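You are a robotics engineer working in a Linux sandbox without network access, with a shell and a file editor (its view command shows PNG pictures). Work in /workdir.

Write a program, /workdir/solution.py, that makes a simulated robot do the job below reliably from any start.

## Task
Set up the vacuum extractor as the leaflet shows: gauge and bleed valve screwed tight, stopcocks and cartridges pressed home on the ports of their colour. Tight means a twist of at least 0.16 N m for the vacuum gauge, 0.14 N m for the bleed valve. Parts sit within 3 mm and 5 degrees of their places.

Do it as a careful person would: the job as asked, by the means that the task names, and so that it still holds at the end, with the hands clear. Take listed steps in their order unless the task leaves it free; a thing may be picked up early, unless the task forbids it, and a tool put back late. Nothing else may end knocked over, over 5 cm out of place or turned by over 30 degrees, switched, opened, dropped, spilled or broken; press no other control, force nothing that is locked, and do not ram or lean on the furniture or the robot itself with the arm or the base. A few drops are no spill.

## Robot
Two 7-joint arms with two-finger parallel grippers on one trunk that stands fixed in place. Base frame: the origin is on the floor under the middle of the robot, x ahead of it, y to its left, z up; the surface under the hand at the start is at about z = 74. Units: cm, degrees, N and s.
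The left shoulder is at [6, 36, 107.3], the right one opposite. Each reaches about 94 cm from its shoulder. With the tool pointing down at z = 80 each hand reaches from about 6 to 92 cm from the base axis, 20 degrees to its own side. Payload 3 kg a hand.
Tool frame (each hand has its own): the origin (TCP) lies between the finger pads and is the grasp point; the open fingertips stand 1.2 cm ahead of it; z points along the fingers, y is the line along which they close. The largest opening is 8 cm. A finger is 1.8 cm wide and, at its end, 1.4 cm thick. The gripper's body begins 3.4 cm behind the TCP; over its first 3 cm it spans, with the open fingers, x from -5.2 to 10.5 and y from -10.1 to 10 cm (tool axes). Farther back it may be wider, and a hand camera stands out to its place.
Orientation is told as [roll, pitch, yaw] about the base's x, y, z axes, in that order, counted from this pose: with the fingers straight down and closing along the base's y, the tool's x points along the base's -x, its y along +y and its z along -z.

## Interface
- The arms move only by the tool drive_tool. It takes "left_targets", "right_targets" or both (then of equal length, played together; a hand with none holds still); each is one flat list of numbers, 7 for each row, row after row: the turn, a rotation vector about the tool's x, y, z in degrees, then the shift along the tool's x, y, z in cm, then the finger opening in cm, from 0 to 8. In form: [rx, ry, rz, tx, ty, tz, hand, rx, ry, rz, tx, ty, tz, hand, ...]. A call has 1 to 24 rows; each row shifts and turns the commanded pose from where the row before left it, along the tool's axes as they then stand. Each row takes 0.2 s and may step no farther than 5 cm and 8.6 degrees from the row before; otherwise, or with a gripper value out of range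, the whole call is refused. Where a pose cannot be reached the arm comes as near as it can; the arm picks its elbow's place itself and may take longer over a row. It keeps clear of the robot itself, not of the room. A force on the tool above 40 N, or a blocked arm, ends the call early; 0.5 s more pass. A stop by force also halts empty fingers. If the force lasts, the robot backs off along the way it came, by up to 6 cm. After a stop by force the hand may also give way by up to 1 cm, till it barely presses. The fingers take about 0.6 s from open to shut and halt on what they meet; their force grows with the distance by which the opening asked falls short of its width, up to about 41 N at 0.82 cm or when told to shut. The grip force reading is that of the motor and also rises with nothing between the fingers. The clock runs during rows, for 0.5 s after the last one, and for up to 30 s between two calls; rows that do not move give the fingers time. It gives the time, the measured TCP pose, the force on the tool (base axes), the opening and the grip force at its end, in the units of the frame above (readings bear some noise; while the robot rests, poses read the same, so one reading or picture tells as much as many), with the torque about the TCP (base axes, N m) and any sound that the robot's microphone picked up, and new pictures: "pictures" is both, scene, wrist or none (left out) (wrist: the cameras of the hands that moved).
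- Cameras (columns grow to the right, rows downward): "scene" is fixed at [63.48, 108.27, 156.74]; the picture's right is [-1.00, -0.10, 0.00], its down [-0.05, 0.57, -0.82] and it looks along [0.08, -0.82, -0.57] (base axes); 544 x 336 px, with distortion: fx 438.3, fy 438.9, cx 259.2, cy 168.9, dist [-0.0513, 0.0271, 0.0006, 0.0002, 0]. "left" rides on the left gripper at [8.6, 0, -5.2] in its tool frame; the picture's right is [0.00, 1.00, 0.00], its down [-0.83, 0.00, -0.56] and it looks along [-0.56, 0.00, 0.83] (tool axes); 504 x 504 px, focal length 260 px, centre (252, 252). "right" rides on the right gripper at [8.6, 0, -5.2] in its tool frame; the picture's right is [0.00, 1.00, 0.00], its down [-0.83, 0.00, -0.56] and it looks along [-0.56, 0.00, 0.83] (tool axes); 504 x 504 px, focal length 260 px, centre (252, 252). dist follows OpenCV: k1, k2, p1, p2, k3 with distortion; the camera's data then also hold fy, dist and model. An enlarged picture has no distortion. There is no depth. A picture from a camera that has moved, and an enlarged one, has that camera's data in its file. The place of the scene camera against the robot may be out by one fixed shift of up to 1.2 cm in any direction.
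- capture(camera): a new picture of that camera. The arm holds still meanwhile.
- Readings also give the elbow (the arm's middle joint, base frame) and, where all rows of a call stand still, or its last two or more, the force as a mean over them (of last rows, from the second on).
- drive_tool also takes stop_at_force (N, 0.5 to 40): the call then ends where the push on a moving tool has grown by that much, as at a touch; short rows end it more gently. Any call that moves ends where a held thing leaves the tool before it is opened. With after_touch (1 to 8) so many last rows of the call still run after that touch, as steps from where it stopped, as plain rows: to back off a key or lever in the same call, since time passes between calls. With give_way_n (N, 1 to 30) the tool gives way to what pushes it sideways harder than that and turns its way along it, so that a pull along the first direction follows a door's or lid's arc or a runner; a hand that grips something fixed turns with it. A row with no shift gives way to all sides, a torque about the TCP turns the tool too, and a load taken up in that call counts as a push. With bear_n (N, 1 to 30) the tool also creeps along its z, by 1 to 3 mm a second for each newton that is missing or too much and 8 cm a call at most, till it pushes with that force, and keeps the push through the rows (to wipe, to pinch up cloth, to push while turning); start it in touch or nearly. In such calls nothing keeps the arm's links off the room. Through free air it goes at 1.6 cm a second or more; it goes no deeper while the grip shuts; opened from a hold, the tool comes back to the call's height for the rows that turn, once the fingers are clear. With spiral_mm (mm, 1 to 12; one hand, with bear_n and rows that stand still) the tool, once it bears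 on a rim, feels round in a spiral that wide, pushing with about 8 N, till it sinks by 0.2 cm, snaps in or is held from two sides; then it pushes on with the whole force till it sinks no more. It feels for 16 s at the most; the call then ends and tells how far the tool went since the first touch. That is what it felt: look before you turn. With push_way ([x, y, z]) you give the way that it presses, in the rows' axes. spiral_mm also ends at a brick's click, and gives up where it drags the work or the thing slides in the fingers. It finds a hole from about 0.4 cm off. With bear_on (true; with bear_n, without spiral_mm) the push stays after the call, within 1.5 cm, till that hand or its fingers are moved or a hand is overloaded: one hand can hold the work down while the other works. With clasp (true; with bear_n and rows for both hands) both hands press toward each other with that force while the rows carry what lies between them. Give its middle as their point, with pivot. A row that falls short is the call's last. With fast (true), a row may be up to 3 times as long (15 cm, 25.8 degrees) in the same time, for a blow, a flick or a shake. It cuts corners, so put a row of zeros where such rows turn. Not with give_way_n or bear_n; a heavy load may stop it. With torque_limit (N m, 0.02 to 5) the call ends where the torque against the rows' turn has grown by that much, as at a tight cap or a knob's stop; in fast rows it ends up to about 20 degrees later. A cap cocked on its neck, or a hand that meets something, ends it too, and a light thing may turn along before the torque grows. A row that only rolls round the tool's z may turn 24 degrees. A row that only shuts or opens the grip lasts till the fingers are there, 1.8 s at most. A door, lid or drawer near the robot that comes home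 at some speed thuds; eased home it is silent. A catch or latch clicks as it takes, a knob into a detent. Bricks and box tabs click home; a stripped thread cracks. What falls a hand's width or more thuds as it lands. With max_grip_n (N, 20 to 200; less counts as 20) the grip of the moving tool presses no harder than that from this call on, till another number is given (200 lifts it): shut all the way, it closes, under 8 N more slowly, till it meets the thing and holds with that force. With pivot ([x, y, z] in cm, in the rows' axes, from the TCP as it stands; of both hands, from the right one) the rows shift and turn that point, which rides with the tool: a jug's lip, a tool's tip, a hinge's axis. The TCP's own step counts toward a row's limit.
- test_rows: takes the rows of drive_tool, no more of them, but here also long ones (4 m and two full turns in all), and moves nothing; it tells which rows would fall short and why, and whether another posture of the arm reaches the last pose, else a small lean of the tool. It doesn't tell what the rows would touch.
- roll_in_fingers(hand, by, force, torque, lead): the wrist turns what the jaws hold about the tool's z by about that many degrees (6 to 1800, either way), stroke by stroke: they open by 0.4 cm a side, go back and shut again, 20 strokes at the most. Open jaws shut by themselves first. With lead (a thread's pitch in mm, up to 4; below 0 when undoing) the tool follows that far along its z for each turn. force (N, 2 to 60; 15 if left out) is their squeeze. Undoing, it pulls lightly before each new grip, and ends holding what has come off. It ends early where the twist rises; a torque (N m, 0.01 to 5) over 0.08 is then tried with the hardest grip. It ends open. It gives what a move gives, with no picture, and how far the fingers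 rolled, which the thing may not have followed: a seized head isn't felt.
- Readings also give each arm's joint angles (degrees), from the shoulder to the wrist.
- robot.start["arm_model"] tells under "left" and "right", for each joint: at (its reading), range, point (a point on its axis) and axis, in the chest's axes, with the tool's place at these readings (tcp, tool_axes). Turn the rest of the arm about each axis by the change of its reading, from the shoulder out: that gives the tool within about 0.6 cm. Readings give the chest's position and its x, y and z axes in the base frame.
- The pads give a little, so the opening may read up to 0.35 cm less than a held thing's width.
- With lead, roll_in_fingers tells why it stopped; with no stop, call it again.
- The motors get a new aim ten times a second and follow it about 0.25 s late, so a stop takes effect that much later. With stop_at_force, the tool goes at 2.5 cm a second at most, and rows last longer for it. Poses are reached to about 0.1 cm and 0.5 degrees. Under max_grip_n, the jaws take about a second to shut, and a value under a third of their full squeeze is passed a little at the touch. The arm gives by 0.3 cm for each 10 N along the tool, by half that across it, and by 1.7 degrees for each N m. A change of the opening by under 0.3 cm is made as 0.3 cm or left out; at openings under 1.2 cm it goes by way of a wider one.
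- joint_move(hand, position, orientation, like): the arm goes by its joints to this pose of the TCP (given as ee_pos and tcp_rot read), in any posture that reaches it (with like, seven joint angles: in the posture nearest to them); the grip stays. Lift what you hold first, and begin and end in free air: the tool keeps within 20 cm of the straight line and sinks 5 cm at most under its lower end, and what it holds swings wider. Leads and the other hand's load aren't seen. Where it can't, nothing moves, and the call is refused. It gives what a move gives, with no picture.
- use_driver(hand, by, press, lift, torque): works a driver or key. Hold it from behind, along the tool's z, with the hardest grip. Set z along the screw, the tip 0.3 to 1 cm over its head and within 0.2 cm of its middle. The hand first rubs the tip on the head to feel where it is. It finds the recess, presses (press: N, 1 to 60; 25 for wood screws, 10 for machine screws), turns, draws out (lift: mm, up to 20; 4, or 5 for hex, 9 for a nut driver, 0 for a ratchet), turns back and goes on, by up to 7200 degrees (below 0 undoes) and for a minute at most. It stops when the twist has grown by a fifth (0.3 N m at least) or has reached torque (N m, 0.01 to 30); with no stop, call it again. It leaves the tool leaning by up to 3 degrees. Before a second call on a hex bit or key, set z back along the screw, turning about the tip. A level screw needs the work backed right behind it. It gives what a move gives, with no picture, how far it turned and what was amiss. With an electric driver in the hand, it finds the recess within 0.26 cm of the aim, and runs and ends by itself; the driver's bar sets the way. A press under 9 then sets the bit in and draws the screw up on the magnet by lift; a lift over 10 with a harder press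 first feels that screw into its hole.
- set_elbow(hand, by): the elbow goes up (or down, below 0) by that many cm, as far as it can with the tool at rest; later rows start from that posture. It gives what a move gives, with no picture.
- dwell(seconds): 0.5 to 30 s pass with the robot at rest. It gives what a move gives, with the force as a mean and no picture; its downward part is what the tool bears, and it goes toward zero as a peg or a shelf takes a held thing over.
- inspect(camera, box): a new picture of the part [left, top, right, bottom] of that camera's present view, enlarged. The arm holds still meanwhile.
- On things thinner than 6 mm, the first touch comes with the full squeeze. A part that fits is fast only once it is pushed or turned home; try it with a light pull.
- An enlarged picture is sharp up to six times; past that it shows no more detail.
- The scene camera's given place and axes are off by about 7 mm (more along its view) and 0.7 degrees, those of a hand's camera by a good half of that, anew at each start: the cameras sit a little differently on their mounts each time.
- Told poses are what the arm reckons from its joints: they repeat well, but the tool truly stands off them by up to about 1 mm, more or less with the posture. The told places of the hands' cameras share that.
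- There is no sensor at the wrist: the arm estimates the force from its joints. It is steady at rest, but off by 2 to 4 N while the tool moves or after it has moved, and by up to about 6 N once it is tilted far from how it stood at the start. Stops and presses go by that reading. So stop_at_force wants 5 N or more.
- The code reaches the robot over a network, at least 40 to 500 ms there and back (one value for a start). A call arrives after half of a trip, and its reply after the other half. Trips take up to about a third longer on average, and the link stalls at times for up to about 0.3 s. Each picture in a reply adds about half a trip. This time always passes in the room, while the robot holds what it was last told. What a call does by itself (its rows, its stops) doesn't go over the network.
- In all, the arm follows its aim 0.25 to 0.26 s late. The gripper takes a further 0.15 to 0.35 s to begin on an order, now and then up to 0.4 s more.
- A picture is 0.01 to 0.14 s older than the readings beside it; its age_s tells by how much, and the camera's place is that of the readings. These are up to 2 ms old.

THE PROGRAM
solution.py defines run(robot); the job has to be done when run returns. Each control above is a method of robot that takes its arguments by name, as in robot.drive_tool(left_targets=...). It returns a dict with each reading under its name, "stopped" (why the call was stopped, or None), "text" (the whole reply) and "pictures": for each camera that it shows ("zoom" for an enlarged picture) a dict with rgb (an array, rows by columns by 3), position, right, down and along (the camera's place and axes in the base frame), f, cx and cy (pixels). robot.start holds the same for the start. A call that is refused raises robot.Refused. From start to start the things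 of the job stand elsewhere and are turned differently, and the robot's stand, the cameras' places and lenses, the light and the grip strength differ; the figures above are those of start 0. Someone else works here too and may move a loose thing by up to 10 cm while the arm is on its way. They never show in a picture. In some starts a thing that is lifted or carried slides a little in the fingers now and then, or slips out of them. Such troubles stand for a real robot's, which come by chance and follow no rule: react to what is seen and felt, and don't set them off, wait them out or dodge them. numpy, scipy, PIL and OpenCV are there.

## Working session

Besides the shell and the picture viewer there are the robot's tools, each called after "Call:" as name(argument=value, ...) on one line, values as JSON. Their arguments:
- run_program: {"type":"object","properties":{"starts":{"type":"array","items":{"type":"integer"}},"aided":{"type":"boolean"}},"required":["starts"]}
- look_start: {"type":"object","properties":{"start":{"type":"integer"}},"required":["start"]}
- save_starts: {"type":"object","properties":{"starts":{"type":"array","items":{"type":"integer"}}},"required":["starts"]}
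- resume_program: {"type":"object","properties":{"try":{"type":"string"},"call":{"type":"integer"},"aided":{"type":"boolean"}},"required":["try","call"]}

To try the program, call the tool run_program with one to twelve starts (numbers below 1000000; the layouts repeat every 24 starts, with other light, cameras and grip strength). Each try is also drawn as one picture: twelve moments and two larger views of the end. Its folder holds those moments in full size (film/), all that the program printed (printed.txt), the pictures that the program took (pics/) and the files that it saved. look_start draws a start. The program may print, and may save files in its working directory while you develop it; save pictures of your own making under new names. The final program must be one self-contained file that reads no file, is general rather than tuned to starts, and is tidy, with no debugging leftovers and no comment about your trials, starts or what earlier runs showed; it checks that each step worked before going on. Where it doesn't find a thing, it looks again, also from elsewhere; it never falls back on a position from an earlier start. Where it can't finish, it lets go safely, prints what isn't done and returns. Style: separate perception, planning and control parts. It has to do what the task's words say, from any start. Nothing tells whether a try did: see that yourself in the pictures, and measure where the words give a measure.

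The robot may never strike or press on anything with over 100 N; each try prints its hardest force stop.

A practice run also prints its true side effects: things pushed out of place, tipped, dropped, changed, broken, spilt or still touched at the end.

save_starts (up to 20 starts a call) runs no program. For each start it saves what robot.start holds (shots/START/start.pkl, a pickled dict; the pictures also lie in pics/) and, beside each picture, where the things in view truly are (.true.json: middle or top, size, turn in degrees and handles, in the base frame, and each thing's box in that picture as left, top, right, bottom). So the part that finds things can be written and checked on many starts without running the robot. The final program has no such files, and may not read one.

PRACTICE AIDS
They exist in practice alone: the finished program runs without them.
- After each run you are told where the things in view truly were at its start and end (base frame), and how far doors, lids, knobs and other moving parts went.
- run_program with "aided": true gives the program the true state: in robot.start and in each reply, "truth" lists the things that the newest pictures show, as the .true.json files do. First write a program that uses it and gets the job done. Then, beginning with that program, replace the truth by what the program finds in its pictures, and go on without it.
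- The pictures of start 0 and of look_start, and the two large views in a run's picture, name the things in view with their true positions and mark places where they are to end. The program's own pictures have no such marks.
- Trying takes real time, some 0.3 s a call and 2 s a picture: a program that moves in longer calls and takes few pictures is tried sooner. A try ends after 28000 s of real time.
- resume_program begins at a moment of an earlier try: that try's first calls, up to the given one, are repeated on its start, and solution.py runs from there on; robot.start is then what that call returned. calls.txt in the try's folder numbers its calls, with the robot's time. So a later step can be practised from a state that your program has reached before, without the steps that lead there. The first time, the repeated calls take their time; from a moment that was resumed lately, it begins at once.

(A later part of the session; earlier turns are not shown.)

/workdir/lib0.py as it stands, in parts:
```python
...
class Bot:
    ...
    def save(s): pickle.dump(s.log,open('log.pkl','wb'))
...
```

View /workdir/tmp/m.png

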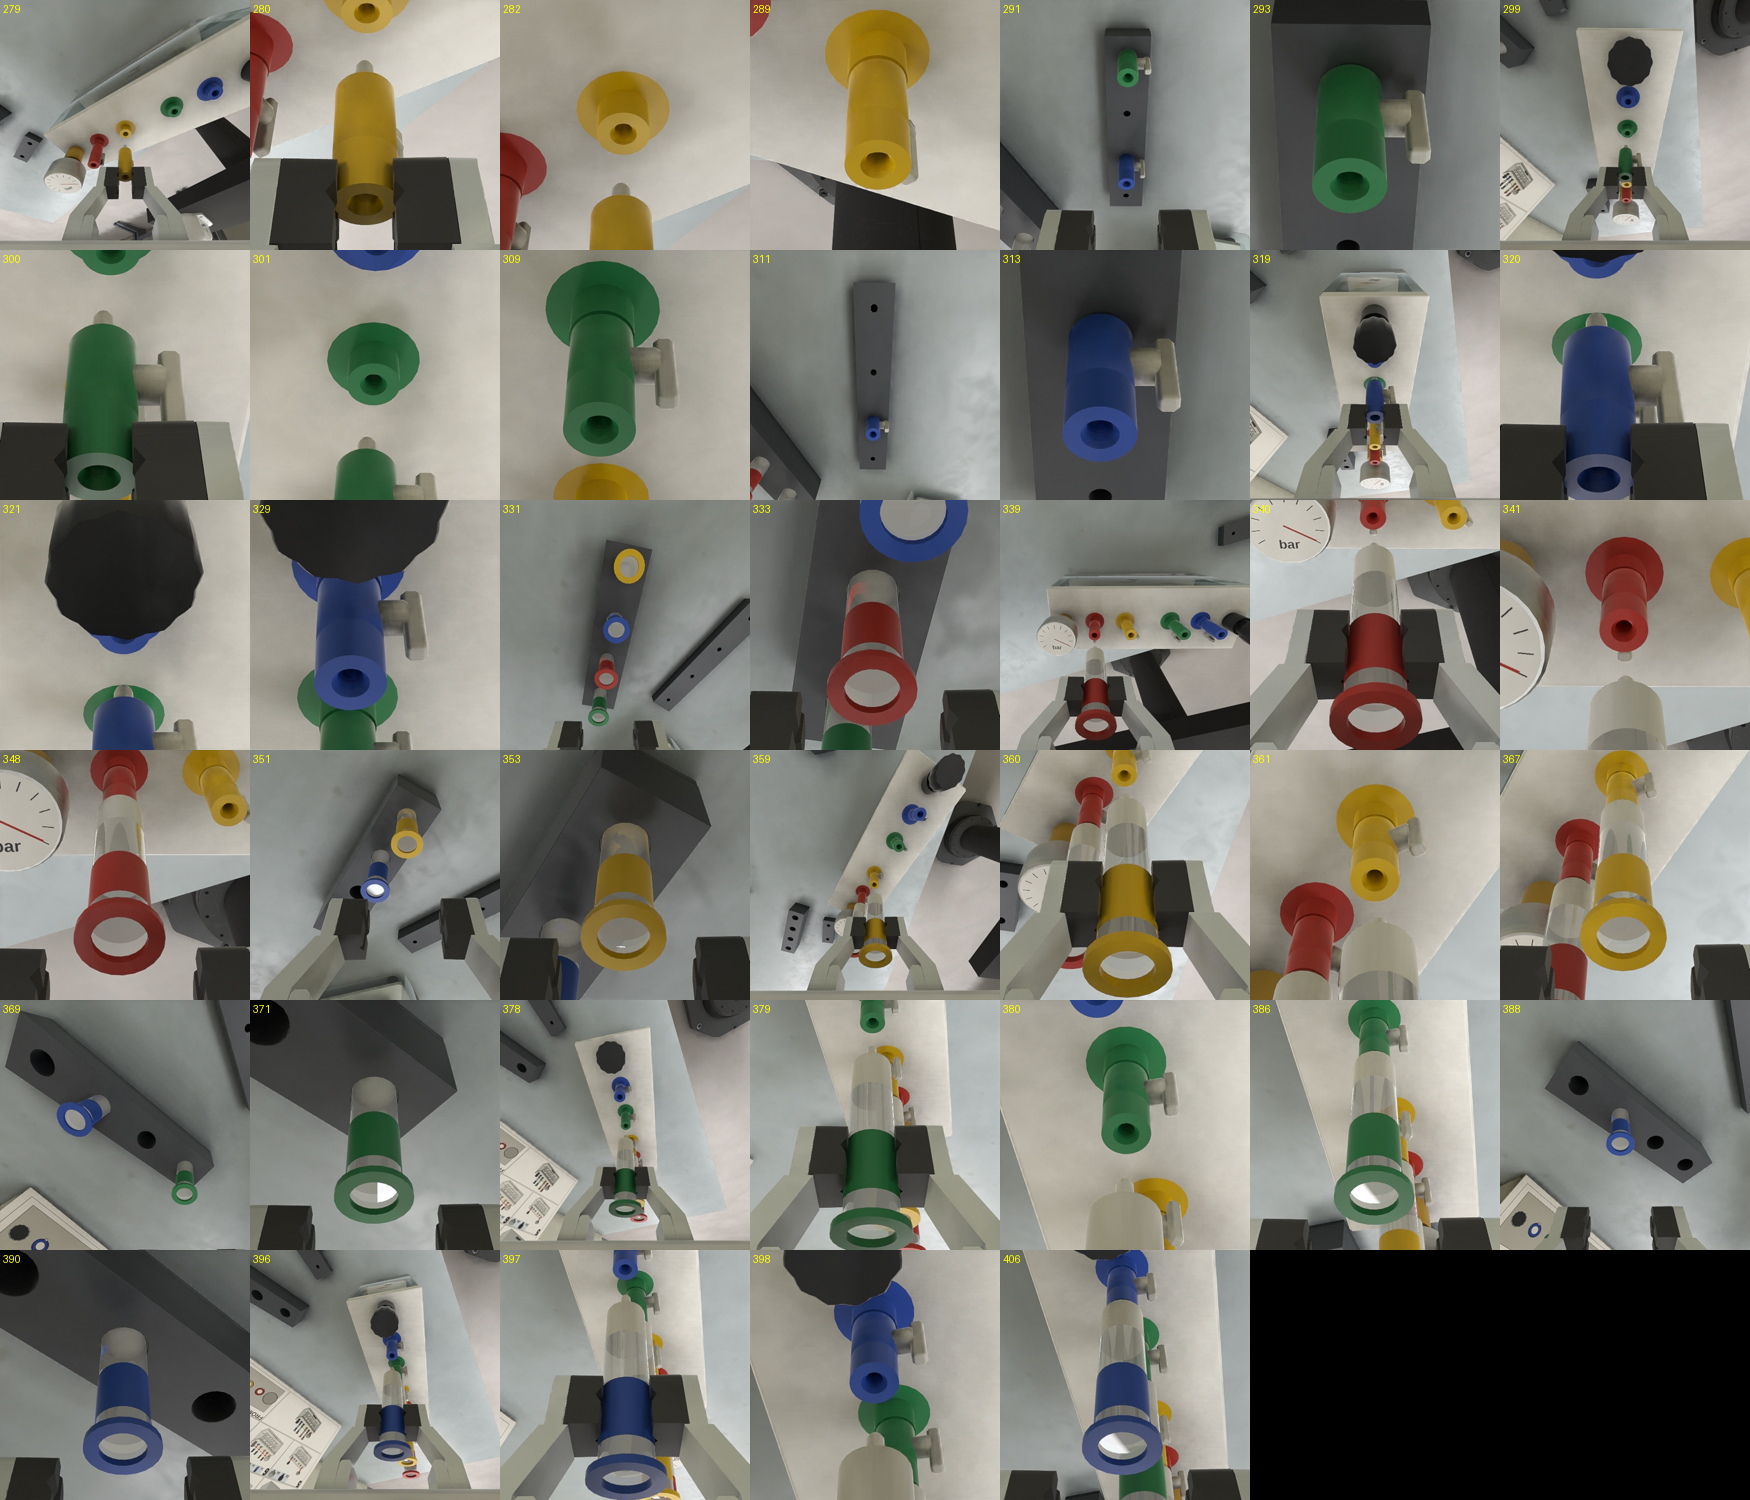

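```bash
cd /workdir && python - <<'E'
from PIL import Image, ImageDraw
ids=[260,261,269,271,273,279,280,289,299,339,340,348]
W=440
im=Image.new('RGB',(W*4,W*3))
for i,k in enumerate(ids):
    p=Image.open(f'runs/055_start204/pics/{k}_zoom.png').convert('RGB').resize((W,W)); ImageDraw.Draw(p).text((3,3),str(k),fill=(255,255,0)); im.paste(p,(W*(i%4),W*(i//4)))
im.save('tmp/m.png')
E
cat src/3_planning.py
```

```text
# ======================================================================
# Planning
# ======================================================================

SIGN = {"left": 1, "right": -1}
OTHER = {"left": "right", "right": "left"}
# The hand that handles each part.
SIDE = {"tank": "left", "rack": "left", "tube": "left", "gauge": "left", "valve": "left",
        "lid": "right", "stopcock": "right", "cartridge": "right"}
SHOULDER = {side: np.array([6, 36 * sign, 107.3]) for side, sign in SIGN.items()}


def split(tool, side):
    """A tool's orientation as a lean (rotation vector) after a yaw, counted within the wrist's range."""
    axis = np.cross((0, 0, -1), tool[:3, 2])
    lean = axis * (180 - tilt_of(tool)) / max(np.linalg.norm(axis), 1e-9)
    middle = -85 * SIGN[side]
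    return np.r_[lean, middle + wrap(yaw_of(turn(*-lean) @ tool @ FINGERS_DOWN) - middle)]


def between(start, goal, side, step, angle=8.0):
    """Tool poses along the straight way, without the start."""
    begin, end = (np.r_[pose[:3, 3], split(pose, side)] for pose in (start, goal))
    span = end - begin
    count = int(np.ceil(max(np.linalg.norm(span[:3]) / step, (np.linalg.norm(span[3:6]) + abs(span[6])) / angle, 1)))
    return [frame(*values[:3]) @ turn(*values[3:6]) @ tool_at((0, 0, 0), values[6])
            for values in np.linspace(begin, end, count + 1)[1:]]


def route(start, goal, side, body, things, floor, margin=1.5):
    """Tool poses from start to goal that carry the body's points (tool frame) over the floor and the things."""
    poses = [start] + between(start, goal, side, 3.0)
    clouds = [apply(pose, body) for pose in poses]
    needed = np.array([pose[2, 3] + max(lift_over(points, things, margin), floor - points[:, 2].min())
                       for pose, points in zip(poses, clouds)])
    needed = np.max([needed, np.r_[needed[1:], 0], np.r_[0, needed[:-1]]], axis=0)
    heights = np.minimum(np.maximum.accumulate(needed), np.maximum.accumulate(needed[::-1])[::-1])
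    poses = [raised(pose, height - pose[2, 3]) for pose, height in zip(poses, heights)]
    return [poses[0], *poses, poses[-1], goal, goal]


def short_of(tool, distance):
    """The tool pose drawn back as nearly upward as it can go without a finger brushing what lies between them."""
    way = np.eye(3)[2] - tool[2, 1] * tool[:3, 1]
    return moved(tool, distance * way / np.linalg.norm(way))


def lift_over(points, things, margin):
    """How far the points must rise to pass over the things."""
    lift = 0
    for thing in things:
        level = inv(upright(thing.pose))
        corners, local = apply(level @ thing.pose, thing.shape.corners), apply(level, points)
        low, high = corners.min(0) - margin, corners.max(0) + margin
        over = ((local > low) & (local < high))[:, :2].all(1)
        if over.any():
            lift = max(lift, high[2] - local[over, 2].min())
    return lift


def wrist_points(tool, side):
    """The wrist's middle, and the end of the forearm, which stands off it toward the shoulder."""
    wrist = apply(tool, (0, 0, -20.7))
    aside = np.cross(tool[:3, 2], np.cross(SHOULDER[side] - wrist, tool[:3, 2]))
    return np.array([wrist, wrist + 8.8 * aside / np.linalg.norm(aside)])


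def forearm_points(tool, side):
    """The middles of balls round the wrist and the forearm, which has a side plate toward the other arm."""
    wrist, end = wrist_points(tool, side)
    back = SHOULDER[side] + (0, 0, 15) - end
    inner = SIGN[side] * np.cross(back, tool[:3, 2])
    back, inner = (vector / np.linalg.norm(vector) for vector in (back, inner))
    return np.array([wrist, end, end + 6.5 * inner, end + 5.5 * inner + 9 * back, end + 3 * inner + 18 * back])


def reach_margin(tool, side):
    """How much farther the arm could stretch; below 0 where the pose is beyond the arm or the wrist."""
    wrist, forearm = wrist_points(tool, side) - SHOULDER[side]
    roll = SIGN[side] * (split(tool, side)[3] - bearing(wrist))
    most_lean = min(69, 47 + abs(wrap(bearing(tool[:, 2]) - bearing(wrist))) / 2)
    return min(71.9 - np.linalg.norm(forearm), (roll + 195) / 3, (80 - roll) / 3, (most_lean - 180 + tilt_of(tool)) / 3)


def within_reach(tool, side):
    """The tool pose, drawn level toward the shoulder if it lies too far out for the arm."""
    while np.linalg.norm(wrist_points(tool, side)[1] - SHOULDER[side]) > 71.4:
        inward = (SHOULDER[side] - tool[:3, 3]) * (1, 1, 0)
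        tool = moved(tool, 0.5 * inward / np.linalg.norm(inward))
    return tool


def clearance(points, things, enough=3.0, from_above=True):
    """The least distance, up to enough, of the points from the bench and the things."""
    least = min(enough, points[:, 2].min() - BENCH)
    columns = np.ascontiguousarray(points.T)
    for thing in things:
        pose = thing.pose
        corners = apply(pose, thing.shape.corners)
        (x0, y0, _), (x1, y1, z1), (x, y, z) = corners.min(0) - least, corners.max(0) + least, columns
        near = points[(x > x0) & (x < x1) & (y > y0) & (y < y1) & (z < z1)]
        if len(near) and least > -0.5:
            least = min(least, thing.shape.distance(apply(inv(pose), near), from_above and pose[2, 2] > 0.98))
    return least


@lru_cache
def hand_points(opening):
    """The gripper's skin, closely spaced near the fingers."""
    fine, coarse = hand_shape(opening).skin(0.5), hand_shape(opening).skin(1.5)
    return np.vstack([fine[fine[:, 2] > -5], coarse[coarse[:, 2] <= -5]])


def pose_cost(tool, side, opening, things, rise=8):
    """How ill suited a tool pose is, with the way up from it; infinite where it is no option."""
    margin = min(reach_margin(tool, side), reach_margin(raised(tool, rise), side))
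    if margin < 0.8:
        return np.inf
    hand = apply(tool, hand_points(opening))
    room = min(clearance(hand, things, 1.0), (BACK + 0.3 * (hand[:, 2] - BENCH) - hand[:, 0]).min())
    if room < 0.12 or (cramp := 6.8 - clearance(forearm_points(tool, side), things, 6.8)) > 1.6:
        return np.inf
    return 1 / room + 6 * cramp + 2 * max(0, 3.5 - margin) + abs(split(tool, side)[3] + 60 * SIGN[side]) / 200


def feasible(options):
    """Of tuples that begin with a cost, those where it is finite; the cheapest first."""
    return sorted((option for option in options if option[0] < np.inf), key=first)


def cheapest(options):
    """Of tuples that begin with a cost, the feasible one with the least; else an infinite cost and None."""
    return next(iter(feasible(options)), (np.inf, None))


# For each part: the height of the TCP over its foot, the yaws of the hand against it, and whether it may lean.
# A stopcock turns between the pads unless they meet a pair of its six flats.
ANY_YAW = range(0, 360, 10)
GRIPS = {"rack": (9.4, (90, 270), False), "lid": (4.72, (90, 270), False),
         "tube": (9.55, ANY_YAW, True), "gauge": (3.1, ANY_YAW, False), "valve": (3.25, ANY_YAW, False),
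         "stopcock": (4.12, range(0, 360, 60), False), "cartridge": (5.8, ANY_YAW, True)}
LONG = ("rack", "lid")
# These sit alike however they are turned about their axis.
ROUND = ("tube", "valve", "cartridge")


def plan_place(kind, grip, seat, side, things):
    """The cost and the tool pose that put a part, held at grip (in the tool frame), into a seat.

    In a holder a part may stand turned in any way, but a lever is best turned to the front.
    """
    spins = ANY_YAW if kind in ROUND or seat.base.kind in STOCK else (0,)
    options = []
    for spin in spins:
        tool = seat.pose @ turn(0, 0, spin) @ inv(grip)
        askew = abs(wrap(spin)) if SHAPES[kind].lever else 0
        options.append((pose_cost(tool, side, OPENING[kind], things) + askew / 60, tool))
    return cheapest(options)


def mishaps(part, hold):
    """A cost for a hold that is like those that have failed on the part."""
    return 4 * sum(distance < 1 and angle < 25 for distance, angle in (apart(hold, bad) for bad in part.bad_holds))


def pick_options(part, side, things):
    """The cost and the tool pose, in the part's frame, of each way to take a standing part; the best first."""
    height, yaws, may_lean = GRIPS[part.kind]
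    options = []
    for lean, yaw in itertools.product((0, 10, -10, 20, -20, 30, -30) if may_lean else (0,), yaws):
        hold = tool_at((0, 0, height), yaw, lean)
        cost = pose_cost(part.pose @ hold, side, OPENING[part.kind], things)
        options.append((cost + max(lean, -1.5 * lean) / 5 + mishaps(part, hold), hold))
    return feasible(options)


def plan_pick(part, seat, side, things):
    """The tool pose, in the part's frame, from which to take it: if possible one that also serves at the seat."""
    options, placing = pick_options(part, side, things), {}
    if not options:
        raise Trouble(f"no room or reach to take the {part}")
    least, best = np.inf, options[0][1]
    for cost, hold in options:
        if cost > least:
            break
        key = (hold[2] if part.kind in ROUND else hold).round(3).tobytes()
        if key not in placing:
            placing[key] = plan_place(part.kind, inv(hold), seat, side, things)[0]
        if cost + placing[key] < least:
            least, best = cost + placing[key], hold
    return best


def corner_first(mouth, side):
    """Poses that lead a long part into the tank along two walls, first with the corner nearest the shoulder."""
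    mirror = np.diag([-SIGN[side], -1, 1, 1])
    corner = frame(11.4, 3.5, 0)
    stages = ((-0.3, -0.3, 0.6, -7, 3), (-0.3, -0.3, -0.45, -7, 3), (0.22, -0.3, -0.45, -7, 3),
              (0.22, -0.3, -0.45, -7, 0), (0.22, 0.2, -0.45, -7, 0), (0.22, 0.2, -0.45, 0, 0),
              (0.22, 0.2, -0.6, 0, 0), (0, 0, -1.0, 0, 0))
    return [mouth @ mirror @ frame(x, y, z) @ corner @ turn(roll, pitch, 0) @ inv(corner) @ mirror
            for x, y, z, roll, pitch in stages]


def tank_grip(tank_pose, lean=0, tilt=0):
    """The tool pose that takes the tank by the middle of its front wall, leaning along it and tilted across it."""
    return tank_pose @ frame(0, -3.9, TANK_RIM - 0.8) @ turn(tilt, 0, 0) @ tool_at((0, 0, 0), 0, lean)


def plan_tank_grip(tank_pose, things):
    """The lean and the tilt, as slight as may be, with which the hand gets at the tank; None if it cannot."""
    return cheapest((pose_cost(tank_grip(tank_pose, lean, tilt), SIDE["tank"], OPENING["tank"], things)
                     + abs(lean) / 3 + tilt, (lean, tilt))
                    for lean in (0, -7, -14, 7, 14) for tilt in range(0, 31, 3))[1]


def outline_gap(tank_pose, points):
    """The least level distance of the points from the tank's outline."""
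    out = np.abs(apply(inv(tank_pose), points)[:, :2]) - (12.2, 4.2)
    return np.linalg.norm(np.maximum(out, 0), axis=1).min(initial=np.inf)


def room_needed(part, side, things):
    """For each way to take a part, the points of the hand that lie low enough to meet the closed tank."""
    hand = hand_shape(OPENING[part.kind]).skin(1.0)
    clouds = [apply(part.pose @ hold, hand) for _, hold in pick_options(part, side, things)
              if part.kind != "stopcock" or abs(hold[1, 1]) > 0.99]
    return [points[points[:, 2] < BENCH + TANK_RIM + 1.5] for points in clouds]


def plan_tank(tank, things):
    """A place near the tank's own where both hands reach its ports and that leaves room at the small parts."""
    start = upright(tank.pose)
    others = np.vstack([thing.points(1.0) for thing in things])
    needs = [room_needed(part, SIDE[part.kind], [thing for thing in things if thing is not part])
             for part in things if part.kind in ("gauge", "valve", "stopcock")]

    def effort(place):
        margin = min(reach_margin(tool_at(apply(place, (x, 0, 22)), -60 * SIGN[side]), side)
                     for side, x in (("right", PORTS[0]), ("left", BOSSES["valve"])))
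        distance, angle = apart(start, place)
        return 15 * max(0, 2.8 - margin) + (distance > 0) * 8 + distance + angle / 10

    def hindrance(place):
        for options in needs:
            free = sum(outline_gap(place, points) > 0.8 for points in options)
            if free < len(options) / 5:
                return np.inf
        if place is start:
            return 0
        if outline_gap(place, others) < 1.8:
            return np.inf
        way = between(tank_grip(start), tank_grip(place), "left", 1.5)
        return 3 * max(lift_over(apply(tool, base), things, 1.2) for tool in way)

    base = apply(inv(tank_grip(np.eye(4))), Shape().rectangle(12.2, 4.2, 0).points)
    places = [start] + [frame(x, y, start[2, 3], yaw) for x in range(58, 80) for y in range(-6, 17)
                        for yaw in range(-110, -60, 10)]
    best, least = start, np.inf
    for cost, place in feasible(zip(map(effort, places), places)):
        if cost > least:
            break
        cost += hindrance(place)
        if cost < least:
            best, least = place, cost
    return best


def plan_views(points, side, things):
    """Two tool poses, well apart, from which the hand's camera sees most of the points."""
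    middle, hand = points.mean(0), hand_shape(3.0)
    inward = (SHOULDER[side] - middle) * (1, 1, 0) / np.linalg.norm((SHOULDER[side] - middle)[:2])
    options = []
    for yaw, back, pitch in itertools.product(range(0, 360, 30), (0, 6, 12, 18), (0, -20, 20)):
        tool = tool_at(middle + back * inward + (0, 0, 13), yaw, pitch)
        tool = raised(tool, lift_over(apply(tool, hand_points(3.0)), things, 2))
        if reach_margin(tool, side) > 1.5:
            camera = tool @ MOUNT
            local = apply(inv(camera), points)
            seen = (np.abs(local[:, :2]) < 0.85 * local[:, 2:]).all(1)
            seen &= ~hidden(points, camera[:3, 3], [(hand, tool), *screens_of(things)], 0.3)
            options.append((np.linalg.norm(local.mean(0)) / 100 + abs(pitch) / 600 - seen.mean(), tool))
    if not options:
        raise Trouble("no camera gets near enough")
    best = cheapest(options)[1]
    second = cheapest(option for option in options if apart(option[1] @ MOUNT, best @ MOUNT)[0] > 11)[1]
    return [best] if second is None else [best, second]


# The heights on a fallen part's axis at which the pads may close.
STATIONS = {"tube": (8.4, 6.5, 9.3, 4, 1), "gauge": (2.85, 1.95), "valve": (2.85, 1.85),
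            "stopcock": (3.0, 2.4, 1.75, 1.1), "cartridge": (5.9, 3.7, 1.6), "rack": (8.6, 9.4, 7.6)}
# The hand's pitches at the bench; beyond them its body meets the bench before the fingers.
PITCHES = (0, 15, 27, 40, 52, -15, -27)


def has_fallen_over(part):
    """Tells whether a part has to be stood up before it can be taken by its usual grip."""
    return part.carrier is None and part.kind in STATIONS and (part.kind not in LONG or tilt_of(part.pose) > 40)


def between_pads(points, margin):
    """The middle and the width, along the tool's y, of those points (tool frame) that closing fingers meet."""
    met = points[(np.abs(points[:, [0, 2]] - (0, 0.3)) < 0.9 + margin).all(1), 1]
    return ((met.max() + met.min()) / 2, np.ptp(met)) if len(met) else (0, 0)


def fallen_options(part, side, things, attitudes, shifts):
    """Cost, tool pose and opening of each way to take a fallen part, with the hand in one of the attitudes.

    Where the hand is shifted along its closing line, one finger sweeps the part toward the other.
    """
    skin, stations, options = part.points(0.25), STATIONS[part.kind], []
    for station, attitude, aside in itertools.product(stations, attitudes, (0, 0.55, -0.55)):
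        point = apply(part.pose, (0, 0, station))
        tool = off_bench(moved(attitude, point) @ frame(aside, 0, -0.2), 2.0)
        middle, width = between_pads(apply(inv(tool), skin), 0.15)
        for shift in shifts if width > 0 and reach_margin(tool, side) > -2 else ():
            opening = np.ceil(4 * width + 8 * abs(shift) + 2.4) / 4
            shifted = off_bench(tool @ frame(0, middle + shift), min(opening, 8))
            x, _, z = apply(inv(shifted), point)
            if opening <= 8 and abs(x) < 0.85 and z < 1.0:
                cost = pose_cost(shifted, side, opening, [*things, part], 5) + mishaps(part, inv(part.pose) @ shifted)
                options.append((cost + abs(aside) + abs(shift) + abs(station - stations[0]) / 4, shifted, opening))
    return feasible(options)


def off_bench(tool, opening):
    """The tool pose, raised if need be until the hand clears the bench."""
    return raised(tool, max(0, BENCH + 0.15 - tool[2, 3] - (hand_points(opening) @ tool[2, :3]).min()))


def settled_grips(part):
    """The ways (tool frame) in which a part just picked off the bench may have settled between the pads."""
    square = turn(0, 0, -((bearing(part.local[:, 2]) + 90) % 180 - 90)) @ part.local
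    grips = [part.local, turn(0, -25, 0) @ square, turn(0, 25, 0) @ square]
    grips += [square @ turn(0, 0, spin) for spin in (range(-30, 31, 15) if part.shape.lever else (0,))]
    return [frame(0, -between_pads(apply(grip, part.shape.skin(0.25)), 0)[0]) @ grip for grip in grips]


def plan_stand(kind, grip, slots, side, things):
    """The cost and the slot in which a held part is best stood up."""
    return cheapest((plan_place(kind, grip, slot, side, things)[0], slot) for slot in slots)


def laying_pitch(kind, grip):
    """The hand's pitch for putting a held part on the bench, the TCP's height there, and how ill the part then lies."""
    body = apply(grip, SHAPES[kind].skin())
    options = []
    for pitch in range(-54, 55, 2):
        tool = tool_at((0, 0, 0), 0, pitch)
        part, hand = (apply(tool, points)[:, 2].min() for points in (body, hand_points(3.0)))
        misfit = abs(tilt_of(tool @ grip) - (90 if kind in TELLTALE else 0)) + abs(pitch) / 50
        options.append((misfit + 40 * max(0, part - hand), pitch, BENCH + max(0.03 - part, 0.15 - hand)))
    return cheapest(options)


def plan_lay(kind, grip, side, things, start):
    """The tool pose that puts a held part on a clear patch away from the start, where its own hand can take it."""
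    _, pitch, z = laying_pitch(kind, grip)
    spots = [np.array([x, y * SIGN[SIDE[kind]], z]) for x in range(60, 78, 3) for y in range(-6, 43, 3)]
    spots = [spot for spot in spots if level_distance(frame(*spot), start) > 5]
    spots = feasible((spot[0] / 10 - room_at(spot, things), spot)
                     for spot in spots if reach_margin(tool_at(spot, -60 * SIGN[side]), side) > 3)
    options = []
    for (cost, spot), yaw in itertools.product(spots[:12], range(0, 360, 20)):
        tool = tool_at(spot, yaw, pitch)
        pose = tool @ grip
        if clearance(apply(raised(pose, 1.2), SHAPES[kind].skin(1.0)), things) > 1:
            again = tool if kind in LONG else tool_at(spot + (0, 0, 1), bearing(pose[:, 2]), max(PITCHES))
            cost += pose_cost(tool, side, 8.0, things) + min(30, pose_cost(again, SIDE[kind], 8.0, things))
            options.append((cost, tool))
    tool = cheapest(options)[1]
    if tool is None:
        raise Trouble(f"no clear patch for the {kind}")
    return tool


def room_at(spot, things):
    """The level distance, up to 14 cm, from a spot to the nearest thing."""
    return min([14, *(np.linalg.norm((thing.points(1.5) - spot)[:, :2], axis=1).min() for thing in things)])


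def rescue_searches(part):
    """Side, attitudes and shifts with which to try for a fallen part: the plain ways first, then the awkward ones."""
    sides = sorted(SIGN, key=lambda side: side != SIDE[part.kind])
    around = range(0, 360, 12)
    square = around if abs(part.pose[2, 2]) > 0.97 else bearing(part.pose[:, 2]) + np.array([0, 180])
    for side in sides:
        yield side, [tool_at((0, 0, 0), yaw, pitch) for yaw in square for pitch in PITCHES], (0,)
    for shifts, side in itertools.product(((0,), (-2.8, -1.8, -0.8, 0.8, 1.8, 2.8)), sides):
        outward = bearing(part.pose[:3, 3] - SHOULDER[side])
        leaning = [frame(yaw=outward) @ turn(0, -lean, 0) @ tool_at((0, 0, 0), yaw)
                   for lean in (8, 15, 24) for yaw in around]
        yield side, leaning + [tool_at((0, 0, 0), yaw, pitch) for yaw in around for pitch in PITCHES], shifts


def plan_rescue(part, slots, things):
    """Side, tool pose and opening with which to take a fallen part: to stand it up, or else to lay it down better."""
    for side, attitudes, shifts in rescue_searches(part):
        standing_up, laying = [], []
        for cost, tool, opening in fallen_options(part, side, things, attitudes, shifts)[:80]:
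            grip = inv(tool) @ part.pose
            sideways, askew, along = grip[:3, 2]
            # To guide the part into a slot, the camera has to see it from the side, not along its axis.
            if along < -0.35 and sideways < 0.3 and abs(askew) < 0.15 and len(feasible(standing_up)) < 5:
                standing_up.append((cost + plan_stand(part.kind, grip, slots, side, things)[0], tool, opening))
            laying.append((cost + laying_pitch(part.kind, grip)[0] / 5 + 10 * abs(askew), tool, opening))
        if options := feasible(standing_up) or feasible(laying):
            return side, *options[0][1:]
    raise Trouble(f"the {part} lies where no hand can take it")
```

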